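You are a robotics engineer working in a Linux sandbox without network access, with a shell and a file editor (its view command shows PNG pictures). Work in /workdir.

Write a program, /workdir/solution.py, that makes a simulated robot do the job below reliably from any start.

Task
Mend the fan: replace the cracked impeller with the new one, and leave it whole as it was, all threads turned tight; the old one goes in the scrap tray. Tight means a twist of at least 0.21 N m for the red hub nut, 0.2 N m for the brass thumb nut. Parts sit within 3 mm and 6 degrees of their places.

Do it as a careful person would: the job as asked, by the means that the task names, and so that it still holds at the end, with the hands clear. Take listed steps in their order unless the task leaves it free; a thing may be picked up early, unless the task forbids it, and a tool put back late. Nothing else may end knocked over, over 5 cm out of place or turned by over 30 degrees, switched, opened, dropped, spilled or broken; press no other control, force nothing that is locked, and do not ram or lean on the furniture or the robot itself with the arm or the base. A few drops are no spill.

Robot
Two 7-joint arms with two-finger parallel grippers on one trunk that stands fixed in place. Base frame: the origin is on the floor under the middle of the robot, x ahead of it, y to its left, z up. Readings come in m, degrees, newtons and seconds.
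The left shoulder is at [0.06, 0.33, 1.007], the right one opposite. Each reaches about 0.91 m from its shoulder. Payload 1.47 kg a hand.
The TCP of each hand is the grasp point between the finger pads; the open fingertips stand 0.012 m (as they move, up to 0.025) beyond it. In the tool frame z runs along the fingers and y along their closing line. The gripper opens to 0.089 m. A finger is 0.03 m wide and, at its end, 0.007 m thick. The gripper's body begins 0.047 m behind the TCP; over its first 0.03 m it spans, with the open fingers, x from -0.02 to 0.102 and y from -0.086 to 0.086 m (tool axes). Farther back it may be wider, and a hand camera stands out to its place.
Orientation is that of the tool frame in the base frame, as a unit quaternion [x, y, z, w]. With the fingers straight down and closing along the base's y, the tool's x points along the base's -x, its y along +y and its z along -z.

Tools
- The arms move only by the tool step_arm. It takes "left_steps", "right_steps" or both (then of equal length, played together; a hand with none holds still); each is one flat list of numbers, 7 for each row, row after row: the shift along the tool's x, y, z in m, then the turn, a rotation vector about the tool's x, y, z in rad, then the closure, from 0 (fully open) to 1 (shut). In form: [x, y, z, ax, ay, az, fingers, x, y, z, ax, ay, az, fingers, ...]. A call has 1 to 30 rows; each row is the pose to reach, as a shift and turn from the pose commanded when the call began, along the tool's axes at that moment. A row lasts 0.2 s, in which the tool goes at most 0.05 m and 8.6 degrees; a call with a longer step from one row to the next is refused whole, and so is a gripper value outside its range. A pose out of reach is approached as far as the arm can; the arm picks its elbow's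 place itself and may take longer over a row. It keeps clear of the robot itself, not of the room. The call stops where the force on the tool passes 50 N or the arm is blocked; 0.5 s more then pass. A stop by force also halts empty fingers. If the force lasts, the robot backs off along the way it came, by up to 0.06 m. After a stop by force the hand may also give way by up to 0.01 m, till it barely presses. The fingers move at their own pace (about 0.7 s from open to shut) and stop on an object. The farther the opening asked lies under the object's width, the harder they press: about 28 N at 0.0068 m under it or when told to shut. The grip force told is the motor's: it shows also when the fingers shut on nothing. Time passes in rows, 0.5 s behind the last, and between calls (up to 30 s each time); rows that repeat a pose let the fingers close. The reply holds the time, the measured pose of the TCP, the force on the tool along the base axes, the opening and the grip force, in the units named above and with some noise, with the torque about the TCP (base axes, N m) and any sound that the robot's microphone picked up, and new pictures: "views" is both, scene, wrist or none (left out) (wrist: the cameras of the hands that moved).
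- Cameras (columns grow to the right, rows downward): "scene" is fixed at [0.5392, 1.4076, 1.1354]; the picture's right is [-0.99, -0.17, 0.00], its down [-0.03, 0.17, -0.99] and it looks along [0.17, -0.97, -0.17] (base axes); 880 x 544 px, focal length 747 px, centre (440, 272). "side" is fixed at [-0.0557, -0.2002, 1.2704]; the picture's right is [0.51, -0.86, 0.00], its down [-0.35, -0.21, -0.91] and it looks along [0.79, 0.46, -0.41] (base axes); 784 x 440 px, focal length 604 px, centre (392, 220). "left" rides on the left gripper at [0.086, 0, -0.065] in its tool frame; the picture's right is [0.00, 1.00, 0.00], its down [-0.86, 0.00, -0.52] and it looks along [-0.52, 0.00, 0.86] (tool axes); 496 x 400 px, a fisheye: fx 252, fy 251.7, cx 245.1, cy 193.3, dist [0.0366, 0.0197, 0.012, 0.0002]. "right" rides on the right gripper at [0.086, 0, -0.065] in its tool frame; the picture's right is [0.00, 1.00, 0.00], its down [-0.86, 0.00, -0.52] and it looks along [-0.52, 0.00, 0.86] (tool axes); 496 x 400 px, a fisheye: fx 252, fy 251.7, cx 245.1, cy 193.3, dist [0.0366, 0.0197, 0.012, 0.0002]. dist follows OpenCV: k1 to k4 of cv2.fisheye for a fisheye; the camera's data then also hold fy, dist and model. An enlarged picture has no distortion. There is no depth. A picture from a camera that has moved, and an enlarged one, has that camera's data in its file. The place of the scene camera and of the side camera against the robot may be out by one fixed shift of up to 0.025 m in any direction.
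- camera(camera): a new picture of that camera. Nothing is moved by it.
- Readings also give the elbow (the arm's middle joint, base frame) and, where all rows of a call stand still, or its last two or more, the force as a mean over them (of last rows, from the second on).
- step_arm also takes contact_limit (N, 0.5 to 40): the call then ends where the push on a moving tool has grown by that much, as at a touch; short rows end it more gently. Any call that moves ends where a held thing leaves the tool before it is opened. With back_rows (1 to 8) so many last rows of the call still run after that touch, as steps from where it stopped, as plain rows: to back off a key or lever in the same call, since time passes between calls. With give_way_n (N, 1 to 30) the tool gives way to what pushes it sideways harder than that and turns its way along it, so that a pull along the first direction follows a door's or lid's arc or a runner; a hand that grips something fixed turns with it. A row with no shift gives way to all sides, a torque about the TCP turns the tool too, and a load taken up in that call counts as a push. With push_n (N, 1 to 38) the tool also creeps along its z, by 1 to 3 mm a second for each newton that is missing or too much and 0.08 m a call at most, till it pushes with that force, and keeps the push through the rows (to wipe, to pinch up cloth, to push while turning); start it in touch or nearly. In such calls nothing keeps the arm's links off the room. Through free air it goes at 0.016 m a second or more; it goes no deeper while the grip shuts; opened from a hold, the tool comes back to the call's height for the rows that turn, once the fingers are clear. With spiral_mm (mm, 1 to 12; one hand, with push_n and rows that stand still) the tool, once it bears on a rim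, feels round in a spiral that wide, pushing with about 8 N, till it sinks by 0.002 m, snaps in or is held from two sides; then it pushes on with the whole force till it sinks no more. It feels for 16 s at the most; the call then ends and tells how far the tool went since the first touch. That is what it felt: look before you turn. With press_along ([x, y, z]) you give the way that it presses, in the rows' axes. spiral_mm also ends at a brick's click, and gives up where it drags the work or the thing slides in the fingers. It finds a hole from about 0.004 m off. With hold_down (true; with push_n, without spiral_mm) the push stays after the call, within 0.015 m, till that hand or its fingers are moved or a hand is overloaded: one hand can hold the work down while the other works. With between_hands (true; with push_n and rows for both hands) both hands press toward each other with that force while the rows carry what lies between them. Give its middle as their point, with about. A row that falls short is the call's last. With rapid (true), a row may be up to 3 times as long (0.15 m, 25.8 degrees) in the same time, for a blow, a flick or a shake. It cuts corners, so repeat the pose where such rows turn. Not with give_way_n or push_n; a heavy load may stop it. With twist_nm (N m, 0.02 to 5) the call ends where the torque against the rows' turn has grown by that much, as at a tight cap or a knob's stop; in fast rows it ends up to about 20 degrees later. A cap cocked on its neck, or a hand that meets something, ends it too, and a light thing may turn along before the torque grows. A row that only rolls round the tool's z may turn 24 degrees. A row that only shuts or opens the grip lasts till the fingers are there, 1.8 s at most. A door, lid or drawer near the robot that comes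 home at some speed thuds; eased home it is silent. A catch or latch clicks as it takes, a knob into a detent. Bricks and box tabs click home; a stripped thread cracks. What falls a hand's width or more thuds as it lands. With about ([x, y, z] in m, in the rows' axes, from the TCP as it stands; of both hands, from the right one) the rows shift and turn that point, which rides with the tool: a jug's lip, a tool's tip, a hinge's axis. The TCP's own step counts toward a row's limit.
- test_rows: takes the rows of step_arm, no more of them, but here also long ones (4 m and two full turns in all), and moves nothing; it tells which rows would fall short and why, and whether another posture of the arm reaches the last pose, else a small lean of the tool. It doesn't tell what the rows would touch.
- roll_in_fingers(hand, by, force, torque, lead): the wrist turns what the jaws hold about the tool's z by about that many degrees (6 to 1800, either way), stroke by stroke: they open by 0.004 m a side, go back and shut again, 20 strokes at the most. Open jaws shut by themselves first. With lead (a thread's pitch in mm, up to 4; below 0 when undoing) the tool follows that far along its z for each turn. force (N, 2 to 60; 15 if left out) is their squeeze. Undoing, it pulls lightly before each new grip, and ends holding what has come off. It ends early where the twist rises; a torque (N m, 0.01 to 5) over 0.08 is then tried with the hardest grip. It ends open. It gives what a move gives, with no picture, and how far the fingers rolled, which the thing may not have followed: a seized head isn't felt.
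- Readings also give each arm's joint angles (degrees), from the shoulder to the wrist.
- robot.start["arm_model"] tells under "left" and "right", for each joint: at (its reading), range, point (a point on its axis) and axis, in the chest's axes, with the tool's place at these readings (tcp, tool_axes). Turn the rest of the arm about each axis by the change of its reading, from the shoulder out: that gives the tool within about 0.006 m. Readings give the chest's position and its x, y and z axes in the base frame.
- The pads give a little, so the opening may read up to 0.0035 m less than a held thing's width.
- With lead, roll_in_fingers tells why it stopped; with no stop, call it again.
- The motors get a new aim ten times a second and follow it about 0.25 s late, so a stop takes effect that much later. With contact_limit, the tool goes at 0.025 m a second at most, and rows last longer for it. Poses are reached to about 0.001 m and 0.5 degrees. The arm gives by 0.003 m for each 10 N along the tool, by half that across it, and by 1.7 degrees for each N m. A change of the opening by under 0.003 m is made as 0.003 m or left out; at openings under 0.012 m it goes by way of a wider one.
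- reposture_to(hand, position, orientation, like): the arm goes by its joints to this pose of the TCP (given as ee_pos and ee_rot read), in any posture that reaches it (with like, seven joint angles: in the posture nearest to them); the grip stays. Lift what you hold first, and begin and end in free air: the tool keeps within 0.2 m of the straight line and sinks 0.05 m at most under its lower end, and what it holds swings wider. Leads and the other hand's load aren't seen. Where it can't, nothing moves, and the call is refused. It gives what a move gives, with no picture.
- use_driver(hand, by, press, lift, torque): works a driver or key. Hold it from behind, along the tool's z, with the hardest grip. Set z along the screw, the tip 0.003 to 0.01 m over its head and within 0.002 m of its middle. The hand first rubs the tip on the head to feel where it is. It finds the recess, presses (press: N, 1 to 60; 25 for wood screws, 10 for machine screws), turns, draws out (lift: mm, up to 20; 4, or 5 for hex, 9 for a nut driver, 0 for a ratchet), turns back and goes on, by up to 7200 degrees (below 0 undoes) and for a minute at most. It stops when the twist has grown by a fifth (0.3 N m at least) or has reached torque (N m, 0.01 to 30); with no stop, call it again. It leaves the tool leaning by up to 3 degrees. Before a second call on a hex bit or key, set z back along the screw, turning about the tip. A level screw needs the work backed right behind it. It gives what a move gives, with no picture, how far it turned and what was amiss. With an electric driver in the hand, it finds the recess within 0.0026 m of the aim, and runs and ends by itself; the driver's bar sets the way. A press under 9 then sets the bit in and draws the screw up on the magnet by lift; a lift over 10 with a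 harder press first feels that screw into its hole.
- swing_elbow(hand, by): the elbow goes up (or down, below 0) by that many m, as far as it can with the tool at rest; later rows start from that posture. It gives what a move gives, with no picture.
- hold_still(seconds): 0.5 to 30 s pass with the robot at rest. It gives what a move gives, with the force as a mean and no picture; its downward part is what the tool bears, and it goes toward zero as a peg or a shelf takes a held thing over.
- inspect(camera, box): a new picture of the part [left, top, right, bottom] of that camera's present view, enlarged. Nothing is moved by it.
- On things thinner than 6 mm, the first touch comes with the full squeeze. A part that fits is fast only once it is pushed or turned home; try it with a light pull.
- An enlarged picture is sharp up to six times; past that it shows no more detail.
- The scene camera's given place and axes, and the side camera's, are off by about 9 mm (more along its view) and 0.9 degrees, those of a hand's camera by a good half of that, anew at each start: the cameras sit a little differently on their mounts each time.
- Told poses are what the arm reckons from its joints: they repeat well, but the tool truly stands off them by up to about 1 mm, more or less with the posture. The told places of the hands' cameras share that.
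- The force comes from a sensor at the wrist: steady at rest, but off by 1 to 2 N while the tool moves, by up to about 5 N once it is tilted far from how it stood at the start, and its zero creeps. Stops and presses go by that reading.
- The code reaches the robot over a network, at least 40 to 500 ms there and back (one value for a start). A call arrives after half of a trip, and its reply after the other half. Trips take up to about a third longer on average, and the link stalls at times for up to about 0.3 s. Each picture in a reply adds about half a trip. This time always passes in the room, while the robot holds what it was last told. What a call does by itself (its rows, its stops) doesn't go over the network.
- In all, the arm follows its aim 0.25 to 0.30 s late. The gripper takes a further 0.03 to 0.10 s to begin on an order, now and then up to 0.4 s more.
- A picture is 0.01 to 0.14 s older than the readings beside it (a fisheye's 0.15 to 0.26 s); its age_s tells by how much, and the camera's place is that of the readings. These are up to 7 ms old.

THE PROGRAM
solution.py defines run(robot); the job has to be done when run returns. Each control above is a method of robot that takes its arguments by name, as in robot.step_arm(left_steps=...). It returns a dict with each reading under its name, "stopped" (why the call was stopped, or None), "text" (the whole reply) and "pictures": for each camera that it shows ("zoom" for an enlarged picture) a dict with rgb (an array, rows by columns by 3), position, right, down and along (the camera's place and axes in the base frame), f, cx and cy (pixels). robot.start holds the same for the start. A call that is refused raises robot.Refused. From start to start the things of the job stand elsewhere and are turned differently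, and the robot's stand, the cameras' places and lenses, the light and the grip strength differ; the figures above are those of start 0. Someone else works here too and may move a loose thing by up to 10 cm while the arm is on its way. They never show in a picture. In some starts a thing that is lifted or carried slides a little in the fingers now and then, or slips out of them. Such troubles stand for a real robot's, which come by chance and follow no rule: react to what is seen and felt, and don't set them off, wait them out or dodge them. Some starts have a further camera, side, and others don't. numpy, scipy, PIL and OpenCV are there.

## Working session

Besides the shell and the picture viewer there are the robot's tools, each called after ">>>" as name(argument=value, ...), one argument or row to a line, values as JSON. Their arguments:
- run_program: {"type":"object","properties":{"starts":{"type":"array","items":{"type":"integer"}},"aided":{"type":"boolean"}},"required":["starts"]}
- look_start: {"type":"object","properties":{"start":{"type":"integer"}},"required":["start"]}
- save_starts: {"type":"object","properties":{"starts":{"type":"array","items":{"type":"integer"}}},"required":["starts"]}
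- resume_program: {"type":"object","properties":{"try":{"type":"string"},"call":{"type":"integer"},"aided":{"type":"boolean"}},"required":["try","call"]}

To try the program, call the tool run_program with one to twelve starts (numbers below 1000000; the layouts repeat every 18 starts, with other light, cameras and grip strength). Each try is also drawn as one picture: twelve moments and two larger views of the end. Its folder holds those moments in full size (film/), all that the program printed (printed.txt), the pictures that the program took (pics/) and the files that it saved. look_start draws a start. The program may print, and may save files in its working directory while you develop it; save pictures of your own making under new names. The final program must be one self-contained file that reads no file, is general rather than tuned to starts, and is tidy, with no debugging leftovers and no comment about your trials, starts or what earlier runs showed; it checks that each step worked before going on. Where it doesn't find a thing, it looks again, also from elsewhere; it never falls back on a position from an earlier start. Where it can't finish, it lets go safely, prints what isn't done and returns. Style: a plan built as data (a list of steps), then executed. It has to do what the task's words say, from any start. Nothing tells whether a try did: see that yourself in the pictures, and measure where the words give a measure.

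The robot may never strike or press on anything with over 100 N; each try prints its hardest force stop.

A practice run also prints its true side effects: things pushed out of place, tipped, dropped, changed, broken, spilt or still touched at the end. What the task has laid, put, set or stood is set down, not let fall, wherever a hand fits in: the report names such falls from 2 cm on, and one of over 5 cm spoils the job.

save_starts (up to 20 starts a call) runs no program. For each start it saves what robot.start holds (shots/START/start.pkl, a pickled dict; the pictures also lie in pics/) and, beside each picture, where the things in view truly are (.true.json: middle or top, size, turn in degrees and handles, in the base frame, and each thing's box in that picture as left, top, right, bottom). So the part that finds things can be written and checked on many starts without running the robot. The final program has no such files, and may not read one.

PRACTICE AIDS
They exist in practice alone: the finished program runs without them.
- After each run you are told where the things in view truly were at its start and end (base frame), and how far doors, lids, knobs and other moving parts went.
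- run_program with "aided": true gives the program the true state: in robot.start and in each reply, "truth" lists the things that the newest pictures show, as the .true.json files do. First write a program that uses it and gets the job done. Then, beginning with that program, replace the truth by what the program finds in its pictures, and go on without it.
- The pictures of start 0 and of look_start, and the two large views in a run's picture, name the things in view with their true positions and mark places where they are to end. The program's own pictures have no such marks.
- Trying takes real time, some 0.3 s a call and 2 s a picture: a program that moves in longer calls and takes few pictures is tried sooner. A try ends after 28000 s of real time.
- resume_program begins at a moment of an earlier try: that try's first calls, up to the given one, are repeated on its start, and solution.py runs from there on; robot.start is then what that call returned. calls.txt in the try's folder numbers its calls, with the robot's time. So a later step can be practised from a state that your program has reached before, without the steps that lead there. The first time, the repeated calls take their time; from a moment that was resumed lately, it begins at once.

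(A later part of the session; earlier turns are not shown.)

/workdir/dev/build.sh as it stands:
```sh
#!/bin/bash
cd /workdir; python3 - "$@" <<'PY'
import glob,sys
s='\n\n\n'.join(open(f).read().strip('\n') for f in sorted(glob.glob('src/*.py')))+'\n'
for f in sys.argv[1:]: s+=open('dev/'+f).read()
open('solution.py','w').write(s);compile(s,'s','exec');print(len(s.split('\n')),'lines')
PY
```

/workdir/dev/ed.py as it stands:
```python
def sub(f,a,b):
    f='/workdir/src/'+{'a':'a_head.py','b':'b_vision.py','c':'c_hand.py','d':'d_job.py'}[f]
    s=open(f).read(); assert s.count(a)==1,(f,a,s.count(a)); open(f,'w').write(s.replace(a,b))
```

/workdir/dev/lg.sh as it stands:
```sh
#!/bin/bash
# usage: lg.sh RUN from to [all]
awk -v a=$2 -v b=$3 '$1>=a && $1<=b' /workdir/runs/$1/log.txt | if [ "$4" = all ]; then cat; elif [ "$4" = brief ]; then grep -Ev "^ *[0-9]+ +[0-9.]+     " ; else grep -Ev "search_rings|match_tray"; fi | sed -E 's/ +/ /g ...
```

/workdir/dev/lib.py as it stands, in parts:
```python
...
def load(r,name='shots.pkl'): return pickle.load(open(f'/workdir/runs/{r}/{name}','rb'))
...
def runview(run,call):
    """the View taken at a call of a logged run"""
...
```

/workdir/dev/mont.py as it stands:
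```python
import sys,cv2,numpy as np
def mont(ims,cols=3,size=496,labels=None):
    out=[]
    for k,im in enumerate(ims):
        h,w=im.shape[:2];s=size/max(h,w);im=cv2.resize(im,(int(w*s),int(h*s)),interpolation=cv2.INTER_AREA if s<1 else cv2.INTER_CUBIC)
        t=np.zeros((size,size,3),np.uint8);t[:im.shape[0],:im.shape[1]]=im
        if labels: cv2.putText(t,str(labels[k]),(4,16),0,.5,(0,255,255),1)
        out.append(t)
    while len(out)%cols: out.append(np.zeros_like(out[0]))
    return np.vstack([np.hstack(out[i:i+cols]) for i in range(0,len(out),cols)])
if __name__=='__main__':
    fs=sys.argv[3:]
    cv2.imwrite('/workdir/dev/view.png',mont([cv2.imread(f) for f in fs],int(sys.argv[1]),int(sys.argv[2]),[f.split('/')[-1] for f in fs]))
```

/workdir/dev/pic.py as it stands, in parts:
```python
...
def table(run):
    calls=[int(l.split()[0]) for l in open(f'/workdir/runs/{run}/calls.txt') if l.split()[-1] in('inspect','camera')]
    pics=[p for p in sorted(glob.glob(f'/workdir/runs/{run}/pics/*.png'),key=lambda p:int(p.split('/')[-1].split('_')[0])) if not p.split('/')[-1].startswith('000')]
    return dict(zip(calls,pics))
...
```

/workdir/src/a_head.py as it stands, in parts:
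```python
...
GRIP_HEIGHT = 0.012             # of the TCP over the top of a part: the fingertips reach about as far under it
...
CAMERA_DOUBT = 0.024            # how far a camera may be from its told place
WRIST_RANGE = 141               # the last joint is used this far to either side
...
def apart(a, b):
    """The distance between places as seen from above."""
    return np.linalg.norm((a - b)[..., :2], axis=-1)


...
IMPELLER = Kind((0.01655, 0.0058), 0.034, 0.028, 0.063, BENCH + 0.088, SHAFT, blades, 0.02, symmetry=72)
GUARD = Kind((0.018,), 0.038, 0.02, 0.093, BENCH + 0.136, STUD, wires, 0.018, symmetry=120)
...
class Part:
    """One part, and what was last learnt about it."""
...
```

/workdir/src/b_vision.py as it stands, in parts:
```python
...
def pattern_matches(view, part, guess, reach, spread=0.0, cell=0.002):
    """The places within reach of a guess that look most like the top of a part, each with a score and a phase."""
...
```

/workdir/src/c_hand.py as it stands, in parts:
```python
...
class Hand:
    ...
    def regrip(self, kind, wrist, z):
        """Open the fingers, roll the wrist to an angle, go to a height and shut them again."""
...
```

```bash
cd /workdir/dev; cat > edit2.py <<'EOF'
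from ed import sub
sub('a','''CAMERA_PLACE =''','''TURNING_HEIGHT = 0.0135         # over the top of a seated nut: the fingertips stay clear of what it sits on
CAMERA_PLACE =''')
sub('d','hand.regrip(kind, -WRIST_RANGE, kind.seat + GRIP_HEIGHT)','hand.regrip(kind, -WRIST_RANGE, kind.seat + TURNING_HEIGHT)')
sub('d','z = kind.seat + GRIP_HEIGHT\n','z = kind.seat + TURNING_HEIGHT\n')
EOF
python3 edit2.py; grep -n "def survey" -A24 ../src/d_job.py; cat > ev2.py <<'EOF'
from lib import *
import time
G=Part('g',GUARD,dark_wire);N=Part('n',IMPELLER,white)
for run in sorted(p.split('/')[-1] for p in glob.glob('/workdir/runs/016*')):
    import pic
    T=sorted(pic.table(run))[2:6];t=time.time()
    V=[runview(run,c) for c in T]
    g=[m for v in V for m in pattern_matches(v,G,np.array([.6,v.origin[1],GUARD.seat]),.3,CAMERA_DOUBT)]
    g.sort(key=lambda m:-m[0]);n=[m for v in V for m in pattern_matches(v,N,np.array([.6,v.origin[1],.768]),.3)];n.sort(key=lambda m:-m[0])
    print(run,'%.2f'%g[0][0],g[0][1],'next',['%.2f'%m[0] for m in g if apart(m[1],g[0][1])>.03][:2],'%.2f'%n[0][0],['%.2f'%m[0] for m in n if apart(m[1],n[0][1])>.03][:2],'%.1fs'%(time.time()-t))
EOF
python3 ev2.py; ./build.sh dbg.py
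```

```text
271:    def survey(self):
272-        """Look over the bench for the fan, the new impeller, the tray and bare places."""
273-        self.right.rest()
274-        views, guards, impellers, trays = [], [], [], []
275-        for x, lean in ((0.5, 25.0), (0.42, 15.0), (0.52, 40.0)):
276-            for y in (0.55, 0.33, 0.11, -0.11):
277-                self.left.go(np.array([x, y, 1.12]), 0.0, lean)
278-                view = self.left.glance()
279-                views.append(view)
280-                ahead = np.array([0.6, view.origin[1], BENCH + IMPELLER.height])
281-                guards += pattern_matches(view, self.guard, at_height(ahead, GUARD.seat), 0.3, CAMERA_DOUBT)
282-                impellers += pattern_matches(view, self.new, ahead, 0.3)
283-                trays.append(match_tray(view, ahead + [0.02, -0.05, 0.0], 0.3))
284-            guard, new, tray = (max(found, key=lambda match: match[0], default=(0,))
285-                                for found in (guards, impellers, trays))
286-            if guard[0] > 0.28 and new[0] > 0.37 and tray[0] > 0.85:
287-                self.guard.top, self.new.top, self.tray = guard[1], new[1], tray[1]
288-                self.grid, self.bare = bare_bench(views, guard[1], min(guard[1][0] - 0.095, new[1][0] - 0.017))
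289-                return
290-        raise Trouble("the fan, the new impeller and the tray are not all to be seen")
291-
292-    def tune_camera(self):
293-        self.find_fan()
294-        nearest = min((nut.top for nut in self.nuts), key=lambda top: apart(top, self.left.shoulder))
295-        self.left.calibrate(THUMB_NUT.rings, at_height(nearest, THUMB_NUT.seat))
016_start0 0.53 [0.668 0.301 0.876] next [] 0.52 ['0.35', '0.34'] 1.7s
016_start1 0.54 [0.692  0.1766 0.876 ] next [] 0.52 ['0.34', '0.33'] 1.6s
016_start12 0.50 [0.696 0.062 0.884] next [] 0.53 ['0.35', '0.35'] 1.6s
016_start2 0.52 [0.628  0.0658 0.868 ] next [] 0.52 ['0.33', '0.33'] 1.6s
016_start3 0.58 [0.59   0.2982 0.868 ] next [] 0.52 ['0.33', '0.32'] 1.5s
016_start6 0.62 [0.596  0.3473 0.876 ] next [] 0.51 ['0.34', '0.33'] 1.6s
016_start7 0.54 [0.658  0.1447 0.892 ] next [] 0.52 ['0.33', '0.33'] 1.6s
016_start8 0.45 [0.476  0.0325 0.876 ] next [] 0.50 ['0.36', '0.35'] 1.7s
016_start9 0.48 [0.558  0.2045 0.884 ] next [] 0.52 ['0.32', '0.32'] 1.6s
1228 lines
```

>>> run_program(
  starts=[7,8,10,11,13,14,15,16,17,22,23,26],
  aided=true,
)

```text
start 7: the program ran to its end; ended at 101 s after 73 calls; force stops 0; side effects: none; picture: runs/017_start7/film.png
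truly, at the start (base frame, m): fan motor middle [0.654, 0.142, 0.806], turned -98.0 degrees; new impeller middle [0.541, -0.157, 0.754], turned 30.0 degrees; fan guard middle [0.663, 0.141, 0.866], turned -98.0 degrees; red hub nut middle [0.654, 0.142, 0.835], turned -98.0 degrees; brass thumb nut middle [0.737, 0.13, 0.867], turned -98.0 degrees; brass thumb nut middle [0.623, 0.22, 0.867], turned -98.0 degrees; brass thumb nut middle [0.602, 0.076, 0.867], turned -98.0 degrees; cracked impeller middle [0.654, 0.143, 0.814], turned -98.0 degrees; scrap top [0.736, -0.095, 0.744], turned -90.0 degrees
truly, at the end (base frame, m): fan motor middle [0.621, 0.149, 0.806], turned -97.0 degrees; new impeller middle [0.541, -0.157, 0.754], turned 30.0 degrees; fan guard middle [0.63, 0.148, 0.866], turned -97.0 degrees; red hub nut middle [0.621, 0.149, 0.835], turned -97.0 degrees; brass thumb nut middle [0.704, 0.139, 0.867], turned -97.0 degrees; brass thumb nut middle [0.588, 0.226, 0.867], turned -97.0 degrees; brass thumb nut middle [0.571, 0.081, 0.867], turned -97.0 degrees; cracked impeller middle [0.621, 0.149, 0.814], turned -97.0 degrees; scrap top [0.736, -0.095, 0.744], turned -90.0 degrees; scrap tray middle [0.736, -0.095, 0.755], turned -90.0 degrees; leaflet middle [0.986, 0.142, 0.873], turned -83.0 degrees; yellow lead middle [0.582, -0.49, 0.743]
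make room: there is no room for the cracked impeller
make room: there is no room for the cracked impeller
make room: there is no room for the cracked impeller
make room: there is no room for the cracked impeller
make room: there is no room for the cracked impeller
Not done: make room; unscrew first thumb nut; set aside first thumb nut; unscrew second thumb nut; set aside second thumb nut; unscrew third thumb nut; set aside third thumb nut; set aside guard; unscrew hub nut; set aside hub nut; scrap cracked impeller; put on new impeller; put on hub nut; tighten hub nut; put on guard; put on first thumb nut; tighten first thumb nut; put on second thumb nut; tighten second thumb nut; put on third thumb nut; tighten third thumb nut; push fan back; look over; withdraw

start 8: the program ran to its end; ended at 976 s after 506 calls; force stops 0; side effects: none; picture: runs/017_start8/film.png
truly, at the start (base frame, m): fan motor middle [0.48, 0.031, 0.806], turned -109.0 degrees; new impeller middle [0.356, -0.231, 0.754], turned -58.0 degrees; fan guard middle [0.488, 0.029, 0.866], turned -109.0 degrees; red hub nut middle [0.48, 0.031, 0.835], turned -109.0 degrees; brass thumb nut middle [0.56, 0.004, 0.867], turned -109.0 degrees; brass thumb nut middle [0.464, 0.114, 0.867], turned -109.0 degrees; brass thumb nut middle [0.417, -0.024, 0.867], turned -109.0 degrees; cracked impeller middle [0.48, 0.032, 0.814], turned -109.0 degrees; scrap top [0.586, -0.195, 0.744], turned -90.0 degrees; scrap tray middle [0.586, -0.195, 0.755], turned -90.0 degrees; leaflet middle [0.75, 0.141, 0.873], turned -99.0 degrees
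truly, at the end (base frame, m): fan motor middle [0.479, 0.032, 0.806], turned -109.0 degrees; new impeller middle [0.479, 0.033, 0.814], turned -37.0 degrees; fan guard middle [0.488, 0.03, 0.866], turned -109.0 degrees; red hub nut middle [0.479, 0.032, 0.835], turned 172.0 degrees; brass thumb nut middle [0.559, 0.005, 0.867], turned -160.0 degrees; brass thumb nut middle [0.464, 0.115, 0.867], turned -179.0 degrees; brass thumb nut middle [0.416, -0.023, 0.867], turned -169.0 degrees; cracked impeller middle [0.589, -0.193, 0.758], turned -110.0 degrees; scrap top [0.586, -0.195, 0.744], turned -90.0 degrees; yellow lead middle [0.432, -0.59, 0.743]; yellow plug middle [0.56, -0.56, 0.748], turned -90.0 degrees
The hub nut bears 0.35 N m.
The first thumb nut bears 0.36 N m.
The second thumb nut bears 0.33 N m.
The third thumb nut bears 0.29 N m.
The fan is mended.

start 10: the program ran to its end; ended at 1542 s after 1617 calls; force stops 0; side effects: none; picture: runs/017_start10/film.png
truly, at the start (base frame, m): fan motor middle [0.524, 0.16, 0.806], turned -17.0 degrees; new impeller middle [0.398, -0.143, 0.754], turned 120.0 degrees; fan guard middle [0.526, 0.169, 0.866], turned -17.0 degrees; red hub nut middle [0.524, 0.16, 0.835], turned -17.0 degrees; brass thumb nut middle [0.548, 0.241, 0.867], turned -17.0 degrees; brass thumb nut middle [0.442, 0.141, 0.867], turned -17.0 degrees; brass thumb nut middle [0.581, 0.099, 0.867], turned -17.0 degrees; cracked impeller middle [0.523, 0.16, 0.814], turned -17.0 degrees; scrap top [0.586, -0.095, 0.744], turned -90.0 degrees; scrap tray middle [0.586, -0.095, 0.755], turned -90.0 degrees
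truly, at the end (base frame, m): fan motor middle [0.524, 0.16, 0.806], turned -16.0 degrees; new impeller middle [0.523, 0.16, 0.814], turned 125.0 degrees; fan guard middle [0.527, 0.169, 0.866], turned -16.0 degrees; red hub nut middle [0.524, 0.16, 0.835], turned -71.0 degrees; brass thumb nut middle [0.41, -0.001, 0.747], turned -129.0 degrees; brass thumb nut middle [0.365, 0.049, 0.747], turned -158.0 degrees; brass thumb nut middle [0.362, 0.283, 0.753], turned -64.0 degrees; cracked impeller middle [0.586, -0.095, 0.758], turned -36.0 degrees; scrap top [0.586, -0.095, 0.744], turned -90.0 degrees; yellow lead middle [0.432, -0.49, 0.743]; yellow plug middle [0.56, -0.46, 0.748], turned -90.0 degrees; yellow plug middle [0.56, -0.52, 0.748], turned -90.0 degrees
set aside second thumb nut: the second thumb nut slipped out of the fingers
The hub nut bears 0.31 N m.
put on guard: the guard slipped out of the fingers
put on first thumb nut: the first thumb nut slipped out of the fingers
letting go: the first thumb nut is not to be found
letting go: the first thumb nut is not to be found
letting go: the first thumb nut is not to be found
letting go: the first thumb nut is not to be found
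letting go: the first thumb nut is not to be found
put on first thumb nut: the first thumb nut is not to be found
letting go: the first thumb nut is not to be found
letting go: the first thumb nut is not to be found
letting go: the first thumb nut is not to be found
letting go: the first thumb nut is not to be found
letting go: the first thumb nut is not to be found
put on first thumb nut: the first thumb nut is not to be found
letting go: the first thumb nut is not to be found
letting go: the first thumb nut is not to be found
letting go: the first thumb nut is not to be found
letting go: the first thumb nut is not to be found
letting go: the first thumb nut is not to be found
put on first thumb nut: the first thumb nut is not to be found
letting go: the first thumb nut is not to be found
letting go: the first thumb nut is not to be found
letting go: the first thumb nut is not to be found
letting go: the first thumb nut is not to be found
letting go: the first thumb nut is not to be found
put on first thumb nut: the first thumb nut is not to be found
letting go: the first thumb nut is not to be found
letting go: the first thumb nut is not to be found
letting go: the first thumb nut is not to be found
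letting go: the first thumb nut is not to be found
letting go: the first thumb nut is not to be found
Not done: put on first thumb nut; tighten first thumb nut; put on second thumb nut; tighten second thumb nut; put on third thumb nut; tighten third thumb nut; push fan back; look over; withdraw

start 11: the program ran to its end; ended at 1015 s after 534 calls; force stops 0; side effects: none; picture: runs/017_start11/film.png
truly, at the start (base frame, m): fan motor middle [0.615, 0.264, 0.806], turned -64.0 degrees; new impeller middle [0.447, 0.028, 0.754], turned -121.0 degrees; fan guard middle [0.623, 0.267, 0.866], turned -64.0 degrees; red hub nut middle [0.615, 0.264, 0.835], turned -64.0 degrees; brass thumb nut middle [0.691, 0.301, 0.867], turned -64.0 degrees; brass thumb nut middle [0.545, 0.31, 0.867], turned -64.0 degrees; brass thumb nut middle [0.61, 0.18, 0.867], turned -64.0 degrees; cracked impeller middle [0.615, 0.264, 0.814], turned -64.0 degrees; scrap top [0.647, -0.054, 0.744], turned -86.0 degrees; scrap tray middle [0.647, -0.054, 0.755], turned -86.0 degrees
truly, at the end (base frame, m): fan motor middle [0.615, 0.264, 0.806], turned -64.0 degrees; new impeller middle [0.615, 0.264, 0.814], turned -64.0 degrees; fan guard middle [0.623, 0.268, 0.866], turned -63.0 degrees; red hub nut middle [0.615, 0.264, 0.835], turned -128.0 degrees; brass thumb nut middle [0.69, 0.301, 0.867], turned -132.0 degrees; brass thumb nut middle [0.545, 0.31, 0.867], turned -119.0 degrees; brass thumb nut middle [0.61, 0.18, 0.867], turned -128.0 degrees; cracked impeller middle [0.651, -0.055, 0.758], turned -83.0 degrees; scrap top [0.647, -0.054, 0.744], turned -86.0 degrees; yellow lead middle [0.482, -0.54, 0.743]
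put on hub nut: the hub nut is no longer where it was
The hub nut bears 0.40 N m.
The first thumb nut bears 0.30 N m.
The second thumb nut bears 0.31 N m.
The third thumb nut bears 0.31 N m.
The fan is mended.

start 13: the program ran to its end; ended at 1058 s after 581 calls; force stops 0; side effects: none; picture: runs/017_start13/film.png
truly, at the start (base frame, m): fan motor middle [0.656, 0.119, 0.806], turned -65.0 degrees; new impeller middle [0.462, -0.161, 0.754], turned 65.0 degrees; fan guard middle [0.664, 0.122, 0.866], turned -65.0 degrees; red hub nut middle [0.656, 0.119, 0.835], turned -65.0 degrees; brass thumb nut middle [0.732, 0.154, 0.867], turned -65.0 degrees; brass thumb nut middle [0.587, 0.167, 0.867], turned -65.0 degrees; brass thumb nut middle [0.649, 0.035, 0.867], turned -65.0 degrees; cracked impeller middle [0.656, 0.119, 0.814], turned -65.0 degrees; scrap top [0.686, -0.245, 0.744], turned -90.0 degrees
truly, at the end (base frame, m): fan motor middle [0.656, 0.118, 0.806], turned -62.0 degrees; new impeller middle [0.656, 0.118, 0.814], turned 80.0 degrees; fan guard middle [0.664, 0.122, 0.866], turned -62.0 degrees; red hub nut middle [0.656, 0.118, 0.835], turned -144.0 degrees; brass thumb nut middle [0.731, 0.157, 0.867], turned -125.0 degrees; brass thumb nut middle [0.585, 0.163, 0.867], turned -113.0 degrees; brass thumb nut middle [0.653, 0.034, 0.867], turned -138.0 degrees; cracked impeller middle [0.688, -0.243, 0.758], turned -34.0 degrees; scrap top [0.686, -0.245, 0.744], turned -90.0 degrees
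The hub nut bears 0.33 N m.
The first thumb nut bears 0.30 N m.
The second thumb nut bears 0.29 N m.
The third thumb nut bears 0.30 N m.
The fan is mended.

start 14: the program ran to its end; ended at 1020 s after 533 calls; force stops 0; side effects: none; picture: runs/017_start14/film.png
truly, at the start (base frame, m): fan motor middle [0.616, 0.125, 0.806], turned -138.0 degrees; new impeller middle [0.507, -0.1, 0.754], turned -2.0 degrees; fan guard middle [0.621, 0.119, 0.866], turned -138.0 degrees; red hub nut middle [0.616, 0.125, 0.835], turned -138.0 degrees; brass thumb nut middle [0.672, 0.063, 0.867], turned -138.0 degrees; brass thumb nut middle [0.641, 0.205, 0.867], turned -138.0 degrees; brass thumb nut middle [0.533, 0.108, 0.867], turned -138.0 degrees; cracked impeller middle [0.616, 0.126, 0.814], turned -138.0 degrees; scrap top [0.461, -0.296, 0.744], turned -16.0 degrees; scrap tray middle [0.461, -0.296, 0.755], turned -16.0 degrees
truly, at the end (base frame, m): fan motor middle [0.615, 0.125, 0.806], turned -138.0 degrees; new impeller middle [0.614, 0.126, 0.814], turned 10.0 degrees; fan guard middle [0.621, 0.119, 0.866], turned -138.0 degrees; red hub nut middle [0.615, 0.125, 0.835], turned 117.0 degrees; brass thumb nut middle [0.672, 0.064, 0.867], turned -172.0 degrees; brass thumb nut middle [0.64, 0.206, 0.867], turned 160.0 degrees; brass thumb nut middle [0.533, 0.107, 0.867], turned 143.0 degrees; cracked impeller middle [0.463, -0.298, 0.758], turned -178.0 degrees; scrap top [0.461, -0.296, 0.744], turned -17.0 degrees; scrap tray middle [0.461, -0.296, 0.755], turned -17.0 degrees; yellow lead middle [0.482, -0.64, 0.743]
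The hub nut bears 0.37 N m.
The first thumb nut bears 0.31 N m.
The second thumb nut bears 0.31 N m.
The third thumb nut bears 0.33 N m.
The fan is mended.

start 15: the program ran to its end; ended at 684 s after 498 calls; force stops 0; side effects: cf old impeller is still touched; picture: runs/017_start15/film.png
truly, at the start (base frame, m): fan motor middle [0.626, 0.197, 0.806], turned -133.0 degrees; new impeller middle [0.478, -0.053, 0.754], turned 39.0 degrees; fan guard middle [0.632, 0.191, 0.866], turned -133.0 degrees; red hub nut middle [0.626, 0.197, 0.835], turned -133.0 degrees; brass thumb nut middle [0.687, 0.139, 0.867], turned -133.0 degrees; brass thumb nut middle [0.645, 0.278, 0.867], turned -133.0 degrees; brass thumb nut middle [0.545, 0.172, 0.867], turned -133.0 degrees; cracked impeller middle [0.626, 0.197, 0.814], turned -133.0 degrees; scrap top [0.686, -0.095, 0.744], turned -90.0 degrees; scrap tray middle [0.686, -0.095, 0.755], turned -90.0 degrees
truly, at the end (base frame, m): fan motor middle [0.625, 0.197, 0.806], turned -133.0 degrees; new impeller middle [0.478, -0.053, 0.754], turned 39.0 degrees; fan guard middle [0.553, 0.454, 0.75], turned -130.0 degrees; red hub nut middle [0.446, 0.259, 0.747], turned -116.0 degrees; brass thumb nut middle [0.471, 0.074, 0.747], turned 127.0 degrees; brass thumb nut middle [0.471, 0.319, 0.747], turned -132.0 degrees; brass thumb nut middle [0.446, 0.134, 0.747], turned 50.0 degrees; cracked impeller middle [0.604, -0.114, 0.939], turned -160.0 degrees; scrap top [0.686, -0.095, 0.744], turned -90.0 degrees; scrap tray middle [0.686, -0.095, 0.755], turned -90.0 degrees; yellow lead middle [0.532, -0.49, 0.743]; yellow plug middle [0.66, -0.46, 0.748], turned -90.0 degrees
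scrap cracked impeller: the left arm does not reach [ 0.67  -0.085  0.94 ]
letting go: the left arm does not reach [ 0.505 -0.24   0.94 ]
letting go: the left arm does not reach [ 0.505 -0.24   0.94 ]
letting go: the left arm does not reach [ 0.505 -0.24   0.94 ]
letting go: the left arm does not reach [ 0.505 -0.24   0.94 ]
letting go: the left arm does not reach [ 0.505 -0.24   0.94 ]
scrap cracked impeller: the left arm does not reach [ 0.671 -0.083  0.94 ]
letting go: the left arm does not reach [ 0.505 -0.24   0.94 ]
letting go: the left arm does not reach [ 0.505 -0.24   0.94 ]
letting go: the left arm does not reach [ 0.505 -0.24   0.94 ]
letting go: the left arm does not reach [ 0.505 -0.24   0.94 ]
letting go: the left arm does not reach [ 0.505 -0.24   0.94 ]
scrap cracked impeller: the left arm does not reach [ 0.671 -0.083  0.94 ]
letting go: the left arm does not reach [ 0.505 -0.24   0.94 ]
letting go: the left arm does not reach [ 0.505 -0.24   0.94 ]
letting go: the left arm does not reach [ 0.505 -0.24   0.94 ]
letting go: the left arm does not reach [ 0.505 -0.24   0.94 ]
letting go: the left arm does not reach [ 0.505 -0.24   0.94 ]
scrap cracked impeller: the left arm does not reach [ 0.671 -0.083  0.94 ]
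letting go: the left arm does not reach [ 0.505 -0.24   0.94 ]
letting go: the left arm does not reach [ 0.505 -0.24   0.94 ]
letting go: the left arm does not reach [ 0.505 -0.24   0.94 ]
letting go: the left arm does not reach [ 0.505 -0.24   0.94 ]
letting go: the left arm does not reach [ 0.505 -0.24   0.94 ]
scrap cracked impeller: the left arm does not reach [ 0.671 -0.083  0.94 ]
letting go: the left arm does not reach [ 0.505 -0.24   0.94 ]
letting go: the left arm does not reach [ 0.505 -0.24   0.94 ]
letting go: the left arm does not reach [ 0.505 -0.24   0.94 ]
letting go: the left arm does not reach [ 0.505 -0.24   0.94 ]
letting go: the left arm does not reach [ 0.505 -0.24   0.94 ]
Not done: scrap cracked impeller; put on new impeller; put on hub nut; tighten hub nut; put on guard; put on first thumb nut; tighten first thumb nut; put on second thumb nut; tighten second thumb nut; put on third thumb nut; tighten third thumb nut; push fan back; look over; withdraw

start 16: the program ran to its end; ended at 1147 s after 593 calls; force stops 0; side effects: none; picture: runs/017_start16/film.png
truly, at the start (base frame, m): fan motor middle [0.626, 0.063, 0.806], turned -80.0 degrees; new impeller middle [0.43, -0.167, 0.754], turned 2.0 degrees; fan guard middle [0.634, 0.064, 0.866], turned -80.0 degrees; red hub nut middle [0.626, 0.063, 0.835], turned -80.0 degrees; brass thumb nut middle [0.708, 0.078, 0.867], turned -80.0 degrees; brass thumb nut middle [0.571, 0.127, 0.867], turned -80.0 degrees; brass thumb nut middle [0.597, -0.016, 0.867], turned -80.0 degrees; cracked impeller middle [0.626, 0.063, 0.814], turned -80.0 degrees; scrap top [0.636, -0.195, 0.744], turned -90.0 degrees
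truly, at the end (base frame, m): fan motor middle [0.623, 0.062, 0.806], turned -76.0 degrees; new impeller middle [0.622, 0.061, 0.814], turned -4.0 degrees; fan guard middle [0.631, 0.063, 0.866], turned -76.0 degrees; red hub nut middle [0.623, 0.062, 0.835], turned -153.0 degrees; brass thumb nut middle [0.704, 0.083, 0.867], turned -132.0 degrees; brass thumb nut middle [0.564, 0.121, 0.867], turned -139.0 degrees; brass thumb nut middle [0.6, -0.019, 0.867], turned -142.0 degrees; cracked impeller middle [0.636, -0.195, 0.758], turned -68.0 degrees; scrap top [0.636, -0.195, 0.744], turned -90.0 degrees; yellow lead middle [0.482, -0.59, 0.743]
The hub nut bears 0.32 N m.
The first thumb nut bears 0.30 N m.
The second thumb nut bears 0.29 N m.
The third thumb nut bears 0.33 N m.
The fan is mended.

start 17: the program ran to its end; ended at 1159 s after 508 calls; force stops 0; side effects: none; picture: runs/017_start17/film.png
truly, at the start (base frame, m): fan motor middle [0.62, 0.321, 0.806], turned -86.0 degrees; new impeller middle [0.449, 0.058, 0.754], turned -158.0 degrees; fan guard middle [0.629, 0.322, 0.866], turned -86.0 degrees; red hub nut middle [0.62, 0.321, 0.835], turned -86.0 degrees; brass thumb nut middle [0.704, 0.327, 0.867], turned -86.0 degrees; brass thumb nut middle [0.573, 0.391, 0.867], turned -86.0 degrees; brass thumb nut middle [0.583, 0.246, 0.867], turned -86.0 degrees; cracked impeller middle [0.62, 0.321, 0.814], turned -86.0 degrees; scrap top [0.636, -0.045, 0.744], turned -90.0 degrees
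truly, at the end (base frame, m): fan motor middle [0.619, 0.321, 0.806], turned -86.0 degrees; new impeller middle [0.62, 0.321, 0.814], turned -159.0 degrees; fan guard middle [0.628, 0.322, 0.866], turned -86.0 degrees; red hub nut middle [0.619, 0.321, 0.835], turned -134.0 degrees; brass thumb nut middle [0.703, 0.327, 0.867], turned -180.0 degrees; brass thumb nut middle [0.572, 0.391, 0.867], turned -149.0 degrees; brass thumb nut middle [0.582, 0.245, 0.867], turned -154.0 degrees; cracked impeller middle [0.638, -0.045, 0.758], turned -116.0 degrees; scrap top [0.636, -0.045, 0.744], turned -90.0 degrees; yellow lead middle [0.482, -0.44, 0.743]; yellow plug middle [0.61, -0.47, 0.748], turned -90.0 degrees
The hub nut bears 0.43 N m.
The first thumb nut bears 0.34 N m.
The second thumb nut bears 0.35 N m.
The third thumb nut bears 0.30 N m.
The fan is mended.

start 22: the program ran to its end; ended at 1273 s after 540 calls; force stops 0; side effects: none; picture: runs/017_start22/film.png
truly, at the start (base frame, m): fan motor middle [0.704, 0.178, 0.806], turned -103.0 degrees; new impeller middle [0.488, 0.097, 0.754], turned 65.0 degrees; fan guard middle [0.713, 0.176, 0.866], turned -103.0 degrees; red hub nut middle [0.704, 0.178, 0.835], turned -103.0 degrees; brass thumb nut middle [0.786, 0.16, 0.867], turned -103.0 degrees; brass thumb nut middle [0.679, 0.258, 0.867], turned -103.0 degrees; brass thumb nut middle [0.647, 0.116, 0.867], turned -103.0 degrees; cracked impeller middle [0.704, 0.178, 0.814], turned -103.0 degrees; scrap top [0.578, -0.136, 0.744], turned 24.0 degrees; scrap tray middle [0.578, -0.136, 0.755], turned 24.0 degrees
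truly, at the end (base frame, m): fan motor middle [0.703, 0.174, 0.806], turned -102.0 degrees; new impeller middle [0.702, 0.173, 0.814], turned 113.0 degrees; fan guard middle [0.712, 0.171, 0.866], turned -102.0 degrees; red hub nut middle [0.703, 0.174, 0.835], turned 180.0 degrees; brass thumb nut middle [0.785, 0.156, 0.867], turned -176.0 degrees; brass thumb nut middle [0.677, 0.254, 0.867], turned -170.0 degrees; brass thumb nut middle [0.646, 0.112, 0.867], turned 175.0 degrees; cracked impeller middle [0.581, -0.137, 0.758], turned -130.0 degrees; scrap top [0.578, -0.136, 0.744], turned 24.0 degrees; yellow lead middle [0.532, -0.49, 0.743]
The hub nut bears 0.40 N m.
The first thumb nut bears 0.32 N m.
The second thumb nut bears 0.32 N m.
The third thumb nut bears 0.31 N m.
push fan back: the left arm does not reach [0.705 0.177 0.888]
The fan is mended.

start 23: the program ran to its end; ended at 1161 s after 506 calls; force stops 0; side effects: none; picture: runs/017_start23/film.png
truly, at the start (base frame, m): fan motor middle [0.515, 0.201, 0.806], turned -67.0 degrees; new impeller middle [0.369, -0.061, 0.754], turned 108.0 degrees; fan guard middle [0.524, 0.204, 0.866], turned -67.0 degrees; red hub nut middle [0.515, 0.201, 0.835], turned -67.0 degrees; brass thumb nut middle [0.593, 0.233, 0.867], turned -67.0 degrees; brass thumb nut middle [0.449, 0.252, 0.867], turned -67.0 degrees; brass thumb nut middle [0.505, 0.117, 0.867], turned -67.0 degrees; cracked impeller middle [0.515, 0.201, 0.814], turned -67.0 degrees; scrap top [0.586, -0.145, 0.744], turned -90.0 degrees; scrap tray middle [0.586, -0.145, 0.755], turned -90.0 degrees; leaflet middle [0.838, 0.055, 0.873], turned -100.0 degrees
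truly, at the end (base frame, m): fan motor middle [0.515, 0.201, 0.806], turned -68.0 degrees; new impeller middle [0.516, 0.201, 0.814], turned 148.0 degrees; fan guard middle [0.522, 0.205, 0.866], turned -68.0 degrees; red hub nut middle [0.515, 0.201, 0.835], turned -134.0 degrees; brass thumb nut middle [0.592, 0.233, 0.867], turned -115.0 degrees; brass thumb nut middle [0.448, 0.253, 0.867], turned -136.0 degrees; brass thumb nut middle [0.504, 0.118, 0.867], turned -136.0 degrees; cracked impeller middle [0.588, -0.146, 0.758], turned -87.0 degrees; scrap top [0.586, -0.145, 0.744], turned -90.0 degrees; yellow lead middle [0.432, -0.54, 0.743]; yellow plug middle [0.56, -0.51, 0.748], turned -90.0 degrees; yellow plug middle [0.56, -0.57, 0.748], turned -90.0 degrees
The hub nut bears 0.33 N m.
The first thumb nut bears 0.34 N m.
The second thumb nut bears 0.32 N m.
The third thumb nut bears 0.37 N m.
The fan is mended.

start 26: the program ran to its end; ended at 586 s after 300 calls; force stops 0; side effects: cf old impeller is still touched; picture: runs/017_start26/film.png
truly, at the start (base frame, m): fan motor middle [0.48, 0.031, 0.806], turned -109.0 degrees; new impeller middle [0.356, -0.231, 0.754], turned -58.0 degrees; fan guard middle [0.488, 0.029, 0.866], turned -109.0 degrees; red hub nut middle [0.48, 0.031, 0.835], turned -109.0 degrees; brass thumb nut middle [0.56, 0.004, 0.867], turned -109.0 degrees; brass thumb nut middle [0.464, 0.114, 0.867], turned -109.0 degrees; brass thumb nut middle [0.417, -0.024, 0.867], turned -109.0 degrees; cracked impeller middle [0.48, 0.032, 0.814], turned -109.0 degrees; scrap top [0.586, -0.195, 0.744], turned -90.0 degrees; scrap tray middle [0.586, -0.195, 0.755], turned -90.0 degrees
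truly, at the end (base frame, m): fan motor middle [0.48, 0.032, 0.806], turned -109.0 degrees; new impeller middle [0.356, -0.231, 0.754], turned -58.0 degrees; fan guard middle [0.485, 0.317, 0.75], turned -30.0 degrees; red hub nut middle [0.355, 0.254, 0.747], turned -161.0 degrees; brass thumb nut middle [0.37, 0.2, 0.747], turned -91.0 degrees; brass thumb nut middle [0.35, -0.111, 0.747], turned 120.0 degrees; brass thumb nut middle [0.371, 0.42, 0.747], turned -91.0 degrees; cracked impeller middle [0.543, -0.151, 1.003], turned -113.0 degrees; scrap top [0.586, -0.195, 0.744], turned -90.0 degrees; scrap tray middle [0.586, -0.195, 0.755], turned -90.0 degrees; yellow lead middle [0.432, -0.59, 0.743]; leaflet middle [0.75, 0.141, 0.873], turned -99.0 degrees; yellow plug middle [0.56, -0.56, 0.748], turned -90.0 degrees
scrap cracked impeller: the left arm does not reach [ 0.573 -0.18   0.94 ]
letting go: there is no room for the cracked impeller
letting go: there is no room for the cracked impeller
letting go: there is no room for the cracked impeller
letting go: there is no room for the cracked impeller
letting go: there is no room for the cracked impeller
scrap cracked impeller: the left arm does not reach [ 0.573 -0.18   0.94 ]
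letting go: there is no room for the cracked impeller
letting go: there is no room for the cracked impeller
letting go: there is no room for the cracked impeller
letting go: there is no room for the cracked impeller
letting go: there is no room for the cracked impeller
scrap cracked impeller: the left arm does not reach [ 0.573 -0.18   0.94 ]
letting go: there is no room for the cracked impeller
letting go: there is no room for the cracked impeller
letting go: there is no room for the cracked impeller
letting go: there is no room for the cracked impeller
letting go: there is no room for the cracked impeller
scrap cracked impeller: the left arm does not reach [ 0.573 -0.18   0.94 ]
letting go: there is no room for the cracked impeller
letting go: there is no room for the cracked impeller
letting go: there is no room for the cracked impeller
letting go: there is no room for the cracked impeller
letting go: there is no room for the cracked impeller
scrap cracked impeller: the left arm does not reach [ 0.573 -0.18   0.94 ]
letting go: there is no room for the cracked impeller
letting go: there is no room for the cracked impeller
letting go: there is no room for the cracked impeller
letting go: there is no room for the cracked impeller
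letting go: there is no room for the cracked impeller
Not done: scrap cracked impeller; put on new impeller; put on hub nut; tighten hub nut; put on guard; put on first thumb nut; tighten first thumb nut; put on second thumb nut; tighten second thumb nut; put on third thumb nut; tighten third thumb nut; push fan back; look over; withdraw
```

```bash
cd /workdir/dev; for r in 017_start15 017_start26 017_start22; do N=$(grep -m1 TROUBLE ../runs/$r/log.txt | awk '{print $1}'); echo == $r; W=230 ./lg.sh $r $((N-12)) $((N+2)) | grep -v fit_ | head -24; done
```

```text
== 017_start15
 221 458.1 l 6 [0.6218 0.1985 0.8463] yaw -10.0 lean 12.0 J7 35.8 w 0.034 F [0.3, 0.1, -1.1] Tz 0.0 {'cl': 4} 
 222 461.3 l 13 [0.6224 0.1988 0.891 ] yaw -10.0 lean 12.0 J7 32.8 w 0.034 F [0.2, 0.1, -1.2] Tz 0.01 {'cl': 6} 
 223 462.5 l 3 [0.6216 0.1979 0.9397] yaw -10.0 lean 12.0 J7 29.8 w 0.034 F [0.1, 0.2, -1.1] Tz -0.01 
 224 464.6 l 8 [ 0.6132 -0.0428 1.0585] yaw -34.1 lean 25.0 J7 24.9 w 0.034 F [0.3, 0.2, -1.4] Tz 0.01 
 225 464.6 find_tray [ 0.684 -0.0949 0.77 ] | scrap tray [0.686, -0.095] top 0.77 yaw -90.0 tilt 0
 226 466.3 l 5 [ 0.6484 -0.0656 0.9901] yaw -31.4 lean 17.5 J7 30.2 w 0.034 F [0.3, 0.9, -1.4] Tz 0.0 ['left hand out of reach, approached as far as the arm can: row 3 (row 3: joint 1 at its end (1 is at the shoulder); short by 0.
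 227 467.1 l 3 [ 0.6471 -0.0662 0.9886] yaw -31.5 lean 17.4 J7 30.6 w 0.034 F [0.4, 0.2, -1.5] Tz 0.0 ['left hand out of reach, approached as far as the arm can: row 1 (row 1: joint 1 at its end (1 is at the shoulder); short by 0.
 228 467.9 l 3 [ 0.6485 -0.066 0.9872] yaw -31.5 lean 17.4 J7 30.5 w 0.034 F [0.1, 0.4, -1.6] Tz 0.0 ['left hand out of reach, approached as far as the arm can: row 1 (row 1: joint 1 at its end (1 is at the shoulder); short by 0.0
 229 468.7 l 3 [ 0.6483 -0.0659 0.9859] yaw -31.5 lean 17.4 J7 30.6 w 0.034 F [0.1, 0.2, -1.3] Tz 0.01 ['left hand out of reach, approached as far as the arm can: row 1 (row 1: joint 1 at its end (1 is at the shoulder); short by 0
 230 469.5 l 3 [ 0.6483 -0.0659 0.9856] yaw -31.3 lean 17.3 J7 30.8 w 0.034 F [1.0, 0.5, -1.6] Tz -0.03 ['left hand out of reach, approached as far as the arm can: row 1 (row 1: joint 1 at its end (1 is at the shoulder); short by 
 231 470.3 l 3 [ 0.6485 -0.0653 0.9841] yaw -31.3 lean 17.3 J7 30.8 w 0.034 F [0.1, 0.2, -1.7] Tz 0.01 ['left hand out of reach, approached as far as the arm can: row 1 (row 1: joint 1 at its end (1 is at the shoulder); short by 0
 232 471.1 l 3 [ 0.6497 -0.0655 0.984 ] yaw -31.3 lean 17.3 J7 30.6 w 0.034 F [0.4, 0.2, -1.1] Tz 0.01 ['left hand out of reach, approached as far as the arm can: row 1 (row 1: joint 1 at its end (1 is at the shoulder); short by 0
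 233 471.8 l 3 [ 0.6497 -0.0655 0.9825] yaw -31.3 lean 17.3 J7 30.7 w 0.034 F [0.1, 0.0, -1.2] Tz 0.02 ['left hand out of reach, approached as far as the arm can: row 1 (row 1: joint 1 at its end (1 is at the shoulder); short by 0
 233 471.8 TROUBLE the left arm does not reach [ 0.67 -0.085 0.94 ]
 234 472.6 r 1 [ 0.3598 -0.4602 1.1191] yaw -23.8 lean -0.0 J7 3.1 w 0.0888 F [0.3, 0.3, 0.6] Tz 0.02 
 234 472.6 allot_spot cracked impeller [ 0.505 -0.24 0.74 ]
 235 473.4 l 7 [ 0.6473 -0.0678 0.9821] yaw -31.2 lean 16.8 J7 30.8 w 0.034 F [0.7, 0.0, -1.4] Tz 0.01 ['left hand out of reach, approached as far as the arm can: row 1 (row 1: joint 1 at its end (1 is at the shoulder); short by 0
== 017_start26
 223 505.8 l 6 [0.4777 0.0332 0.8453] yaw -40.3 lean 8.7 J7 24.4 w 0.0336 F [0.1, -0.3, -1.3] Tz -0.05 {'cl': 4} 
 224 509.0 l 12 [0.4777 0.0344 0.8889] yaw -40.3 lean 8.9 J7 19.7 w 0.0336 F [0.1, -0.5, -0.9] Tz -0.05 {'cl': 6} 
 225 510.4 l 3 [0.4769 0.0341 0.94 ] yaw -40.2 lean 9.1 J7 16.5 w 0.0336 F [0.2, -0.8, -1.0] Tz -0.04 
 226 512.7 l 7 [ 0.526 -0.1315 1.0594] yaw -44.8 lean 24.6 J7 22.5 w 0.0336 F [-0.3, -1.0, -1.9] Tz -0.01 
 227 512.7 find_tray [ 0.588 -0.1953 0.77 ] | scrap tray [0.586, -0.195] top 0.77 yaw -90.0 tilt 0
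 228 514.6 l 5 [ 0.538 -0.1427 1.0292] yaw -43.3 lean 20.9 J7 32.9 w 0.0336 F [-0.5, -1.0, -1.3] Tz 0.0 ['left hand out of reach, approached as far as the arm can: row 2 (row 2: joint 1 at its end (1 is at the shoulder); short by 
 229 515.7 l 4 [ 0.537 -0.1439 1.0296] yaw -43.4 lean 21.0 J7 32.8 w 0.0336 F [-0.2, -0.9, -1.3] Tz -0.02 ['left hand out of reach, approached as far as the arm can: row 1 (row 1: joint 1 at its end (1 is at the shoulder); short b
 230 516.7 l 4 [ 0.537 -0.1439 1.0296] yaw -43.4 lean 21.0 J7 32.8 w 0.0336 F [0.1, -1.2, -1.3] Tz -0.02 ['left hand out of reach, approached as far as the arm can: row 1 (row 1: joint 1 at its end (1 is at the shoulder); short by
 231 517.7 l 4 [ 0.537 -0.1439 1.0296] yaw -43.4 lean 21.0 J7 32.8 w 0.0336 F [-0.2, -1.1, -1.3] Tz -0.01 ['left hand out of reach, approached as far as the arm can: row 1 (row 1: joint 1 at its end (1 is at the shoulder); short b
 232 518.7 l 4 [ 0.537 -0.1439 1.0296] yaw -43.4 lean 21.0 J7 32.8 w 0.0336 F [-0.1, -1.0, -1.4] Tz -0.02 ['left hand out of reach, approached as far as the arm can: row 1 (row 1: joint 1 at its end (1 is at the shoulder); short b
 233 519.6 l 4 [ 0.537 -0.1439 1.0296] yaw -43.4 lean 21.0 J7 32.8 w 0.0336 F [-0.2, -1.0, -1.4] Tz -0.01 ['left hand out of reach, approached as far as the arm can: row 1 (row 1: joint 1 at its end (1 is at the shoulder); short b
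 234 520.6 l 4 [ 0.537 -0.1439 1.0296] yaw -43.4 lean 21.0 J7 32.8 w 0.0336 F [-0.3, -0.9, -1.5] Tz -0.01 ['left hand out of reach, approached as far as the arm can: row 1 (row 1: joint 1 at its end (1 is at the shoulder); short b
 235 521.6 l 4 [ 0.537 -0.1439 1.0296] yaw -43.4 lean 21.0 J7 32.8 w 0.0336 F [-0.1, -1.0, -1.4] Tz -0.02 ['left hand out of reach, approached as far as the arm can: row 1 (row 1: joint 1 at its end (1 is at the shoulder); short b
 235 521.6 TROUBLE the left arm does not reach [ 0.573 -0.18 0.94 ]
 236 522.5 r 1 [ 0.3605 -0.46 1.1207] yaw -23.3 lean -0.0 J7 16.1 w 0.0888 F [-0.2, -0.8, -0.7] Tz -0.01 
 236 522.5 TROUBLE there is no room for the cracked impeller
 237 523.5 r 1 [ 0.3605 -0.46 1.1207] yaw -23.3 lean -0.0 J7 16.1 w 0.0888 F [-0.2, -0.9, -0.6] Tz -0.01 
 237 523.5 TROUBLE there is no room for the cracked impeller
== 017_start22
 502 1211.9 l 2 [0.6389 0.2289 0.9186] yaw 50.1 lean -0.1 J7 57.5 w 0.0496 F [-0.3, 0.1, -0.4] Tz 0.0 
 503 1211.9 examine guard True guess [0.6389 0.2296 0.8764] -> [0.6382 0.2294 0.8759] spin -10.2 | fan guard [0.647, 0.228] top 0.876 yaw -100.0 tilt 0
 504 1214.2 l 2 [0.6382 0.2294 0.9061] yaw 50.1 lean -0.1 J7 57.4 w 0.0496 F [0.5, 0.0, 0.1] Tz -0.01 
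 505 1217.0 l 8 [0.6381 0.2297 0.8873] yaw 50.1 lean -0.1 J7 57.2 w 0.0496 F [-0.2, 0.4, -0.5] Tz 0.0 {'cl': 5} 
 506 1218.9 l 1 [0.6384 0.2295 0.8877] yaw 50.2 lean -0.2 J7 57.1 w 0.0374 F [0.2, 0.2, -0.5] Tz 0.01 
 507 1223.2 l 16 [0.6996 0.187 0.8874] yaw 50.6 lean -0.2 J7 60.9 w 0.0374 F [-17.1, 12.9, 5.3] Tz -0.11 
 508 1224.9 l 3 [0.7059 0.1796 0.8863] yaw 50.6 lean 0.2 J7 61.5 w 0.0374 F [-14.0, 13.7, 3.5] Tz -0.14 
 509 1226.3 l 2 [0.7086 0.1755 0.8865] yaw 50.1 lean 0.2 J7 61.1 w 0.0374 F [-4.3, 11.2, -0.7] Tz -0.03 
 510 1227.7 l 2 [0.7085 0.1756 0.8866] yaw 50.1 lean 0.1 J7 61.0 w 0.0374 F [8.6, 7.4, -6.3] Tz -0.07 
 511 1229.1 l 2 [0.7047 0.1737 0.887 ] yaw 50.1 lean -0.7 J7 61.0 w 0.0374 F [9.0, 3.7, -8.4] Tz 0.07 
 512 1230.5 l 2 [0.7046 0.1736 0.8871] yaw 50.1 lean -0.4 J7 61.1 w 0.0374 F [9.4, 0.9, -8.3] Tz 0.14 
 513 1232.0 l 2 [0.7031 0.1729 0.8872] yaw 49.5 lean -0.4 J7 60.7 w 0.0374 F [6.4, -2.8, -8.9] Tz -0.16 
 514 1233.4 l 2 [0.7032 0.1729 0.8873] yaw 49.7 lean -0.7 J7 60.9 w 0.0374 F [2.6, -6.1, -8.2] Tz -0.29 
 514 1233.4 TROUBLE the left arm does not reach [0.705 0.177 0.888]
 515 1234.6 r 1 [ 0.36 -0.4597 1.1198] yaw -23.3 lean 0.1 J7 4.5 w 0.0888 F [-0.5, -1.2, 0.7] Tz 0.04 
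 516 1236.5 l 1 [0.7033 0.1727 0.8875] yaw 49.9 lean -0.7 J7 61.1 w 0.0477 F [-0.3, 0.0, -0.6] Tz -0.01 
```

```bash
cd /workdir/dev; grep -m1 "out of reach" ../runs/017_start15/log.txt | cut -c100-600; grep -c "out of reach" ../runs/01[567]*/log.txt; python3 - <<'EOF'
import pickle,numpy as np
np.set_printoptions(precision=3,suppress=True,linewidth=200)
s=pickle.load(open('/workdir/shots/0/start.pkl','rb'))
m=s['arm_model']['left']
for k,v in m.items(): print(k,np.array(v).round(3).tolist())
print(s['arm_model']['right']['range'])
for n in range(18):
    s=pickle.load(open(f'/workdir/shots/{n}/start.pkl','rb'));print(n,s['left_joint angles'],s['left_elbow'],s['right_joint angles'],s['chest position'])
EOF
head -5 ../runs/017_start15/calls.txt
```

```text
] Tz 0.0   ['left hand out of reach, approached as far as the arm can: row 3 (row 3: joint 1 at its end (1 is at the shoulder); short by 0.023 m and 2.0 degrees)']
../runs/015_start0/log.txt:0
../runs/015_start12/log.txt:0
../runs/015_start4/log.txt:0
../runs/015_start5/log.txt:0
../runs/016_start0/log.txt:0
../runs/016_start1/log.txt:0
../runs/016_start12/log.txt:0
../runs/016_start2/log.txt:0
../runs/016_start3/log.txt:0
../runs/016_start6/log.txt:0
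../runs/016_start7/log.txt:0
../runs/016_start8/log.txt:0
../runs/016_start9/log.txt:0
../runs/017_start10/log.txt:0
../runs/017_start11/log.txt:0
../runs/017_start13/log.txt:0
../runs/017_start14/log.txt:0
../runs/017_start15/log.txt:240
../runs/017_start16/log.txt:0
../runs/017_start17/log.txt:0
../runs/017_start22/log.txt:0
../runs/017_start23/log.txt:0
../runs/017_start26/log.txt:40
../runs/017_start7/log.txt:0
../runs/017_start8/log.txt:0
at [70.92, -49.75, -38.51, 126.2, -28.59, 95.78, -139.35]
range [[-175.0, 175.0], [-116.0, 118.0], [-175.0, 175.0], [-3.0, 181.0], [-175.0, 175.0], [-95.0, 178.0], [-175.0, 175.0]]
point [[0.06, 0.33, 0.0], [0.06, 0.33, 0.0], [-0.013, 0.541, 0.189], [0.026, 0.527, 0.221], [0.304, 0.338, 0.323], [0.304, 0.338, 0.323], [0.362, 0.288, 0.226]]
axis [[0.0, 0.0, -1.0], [0.945, 0.327, 0.0], [0.25, -0.721, -0.646], [0.608, 0.636, -0.475], [-0.756, 0.647, -0.1], [0.65, 0.76, 0.001], [-0.0, -0.001, 1.0]]
1 0.1 s camera
2 0.2 s camera
3 6.2 s step_arm
4 7.2 s step_arm
5 13.0 s step_armTraceback (most recent call last):
  File "<stdin>", line 5, in <module>
numpy._core._exceptions._UFuncOutputCastingError: Cannot cast ufunc 'multiply' output from dtype('float64') to dtype('bool') with casting rule 'same_kind'
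```

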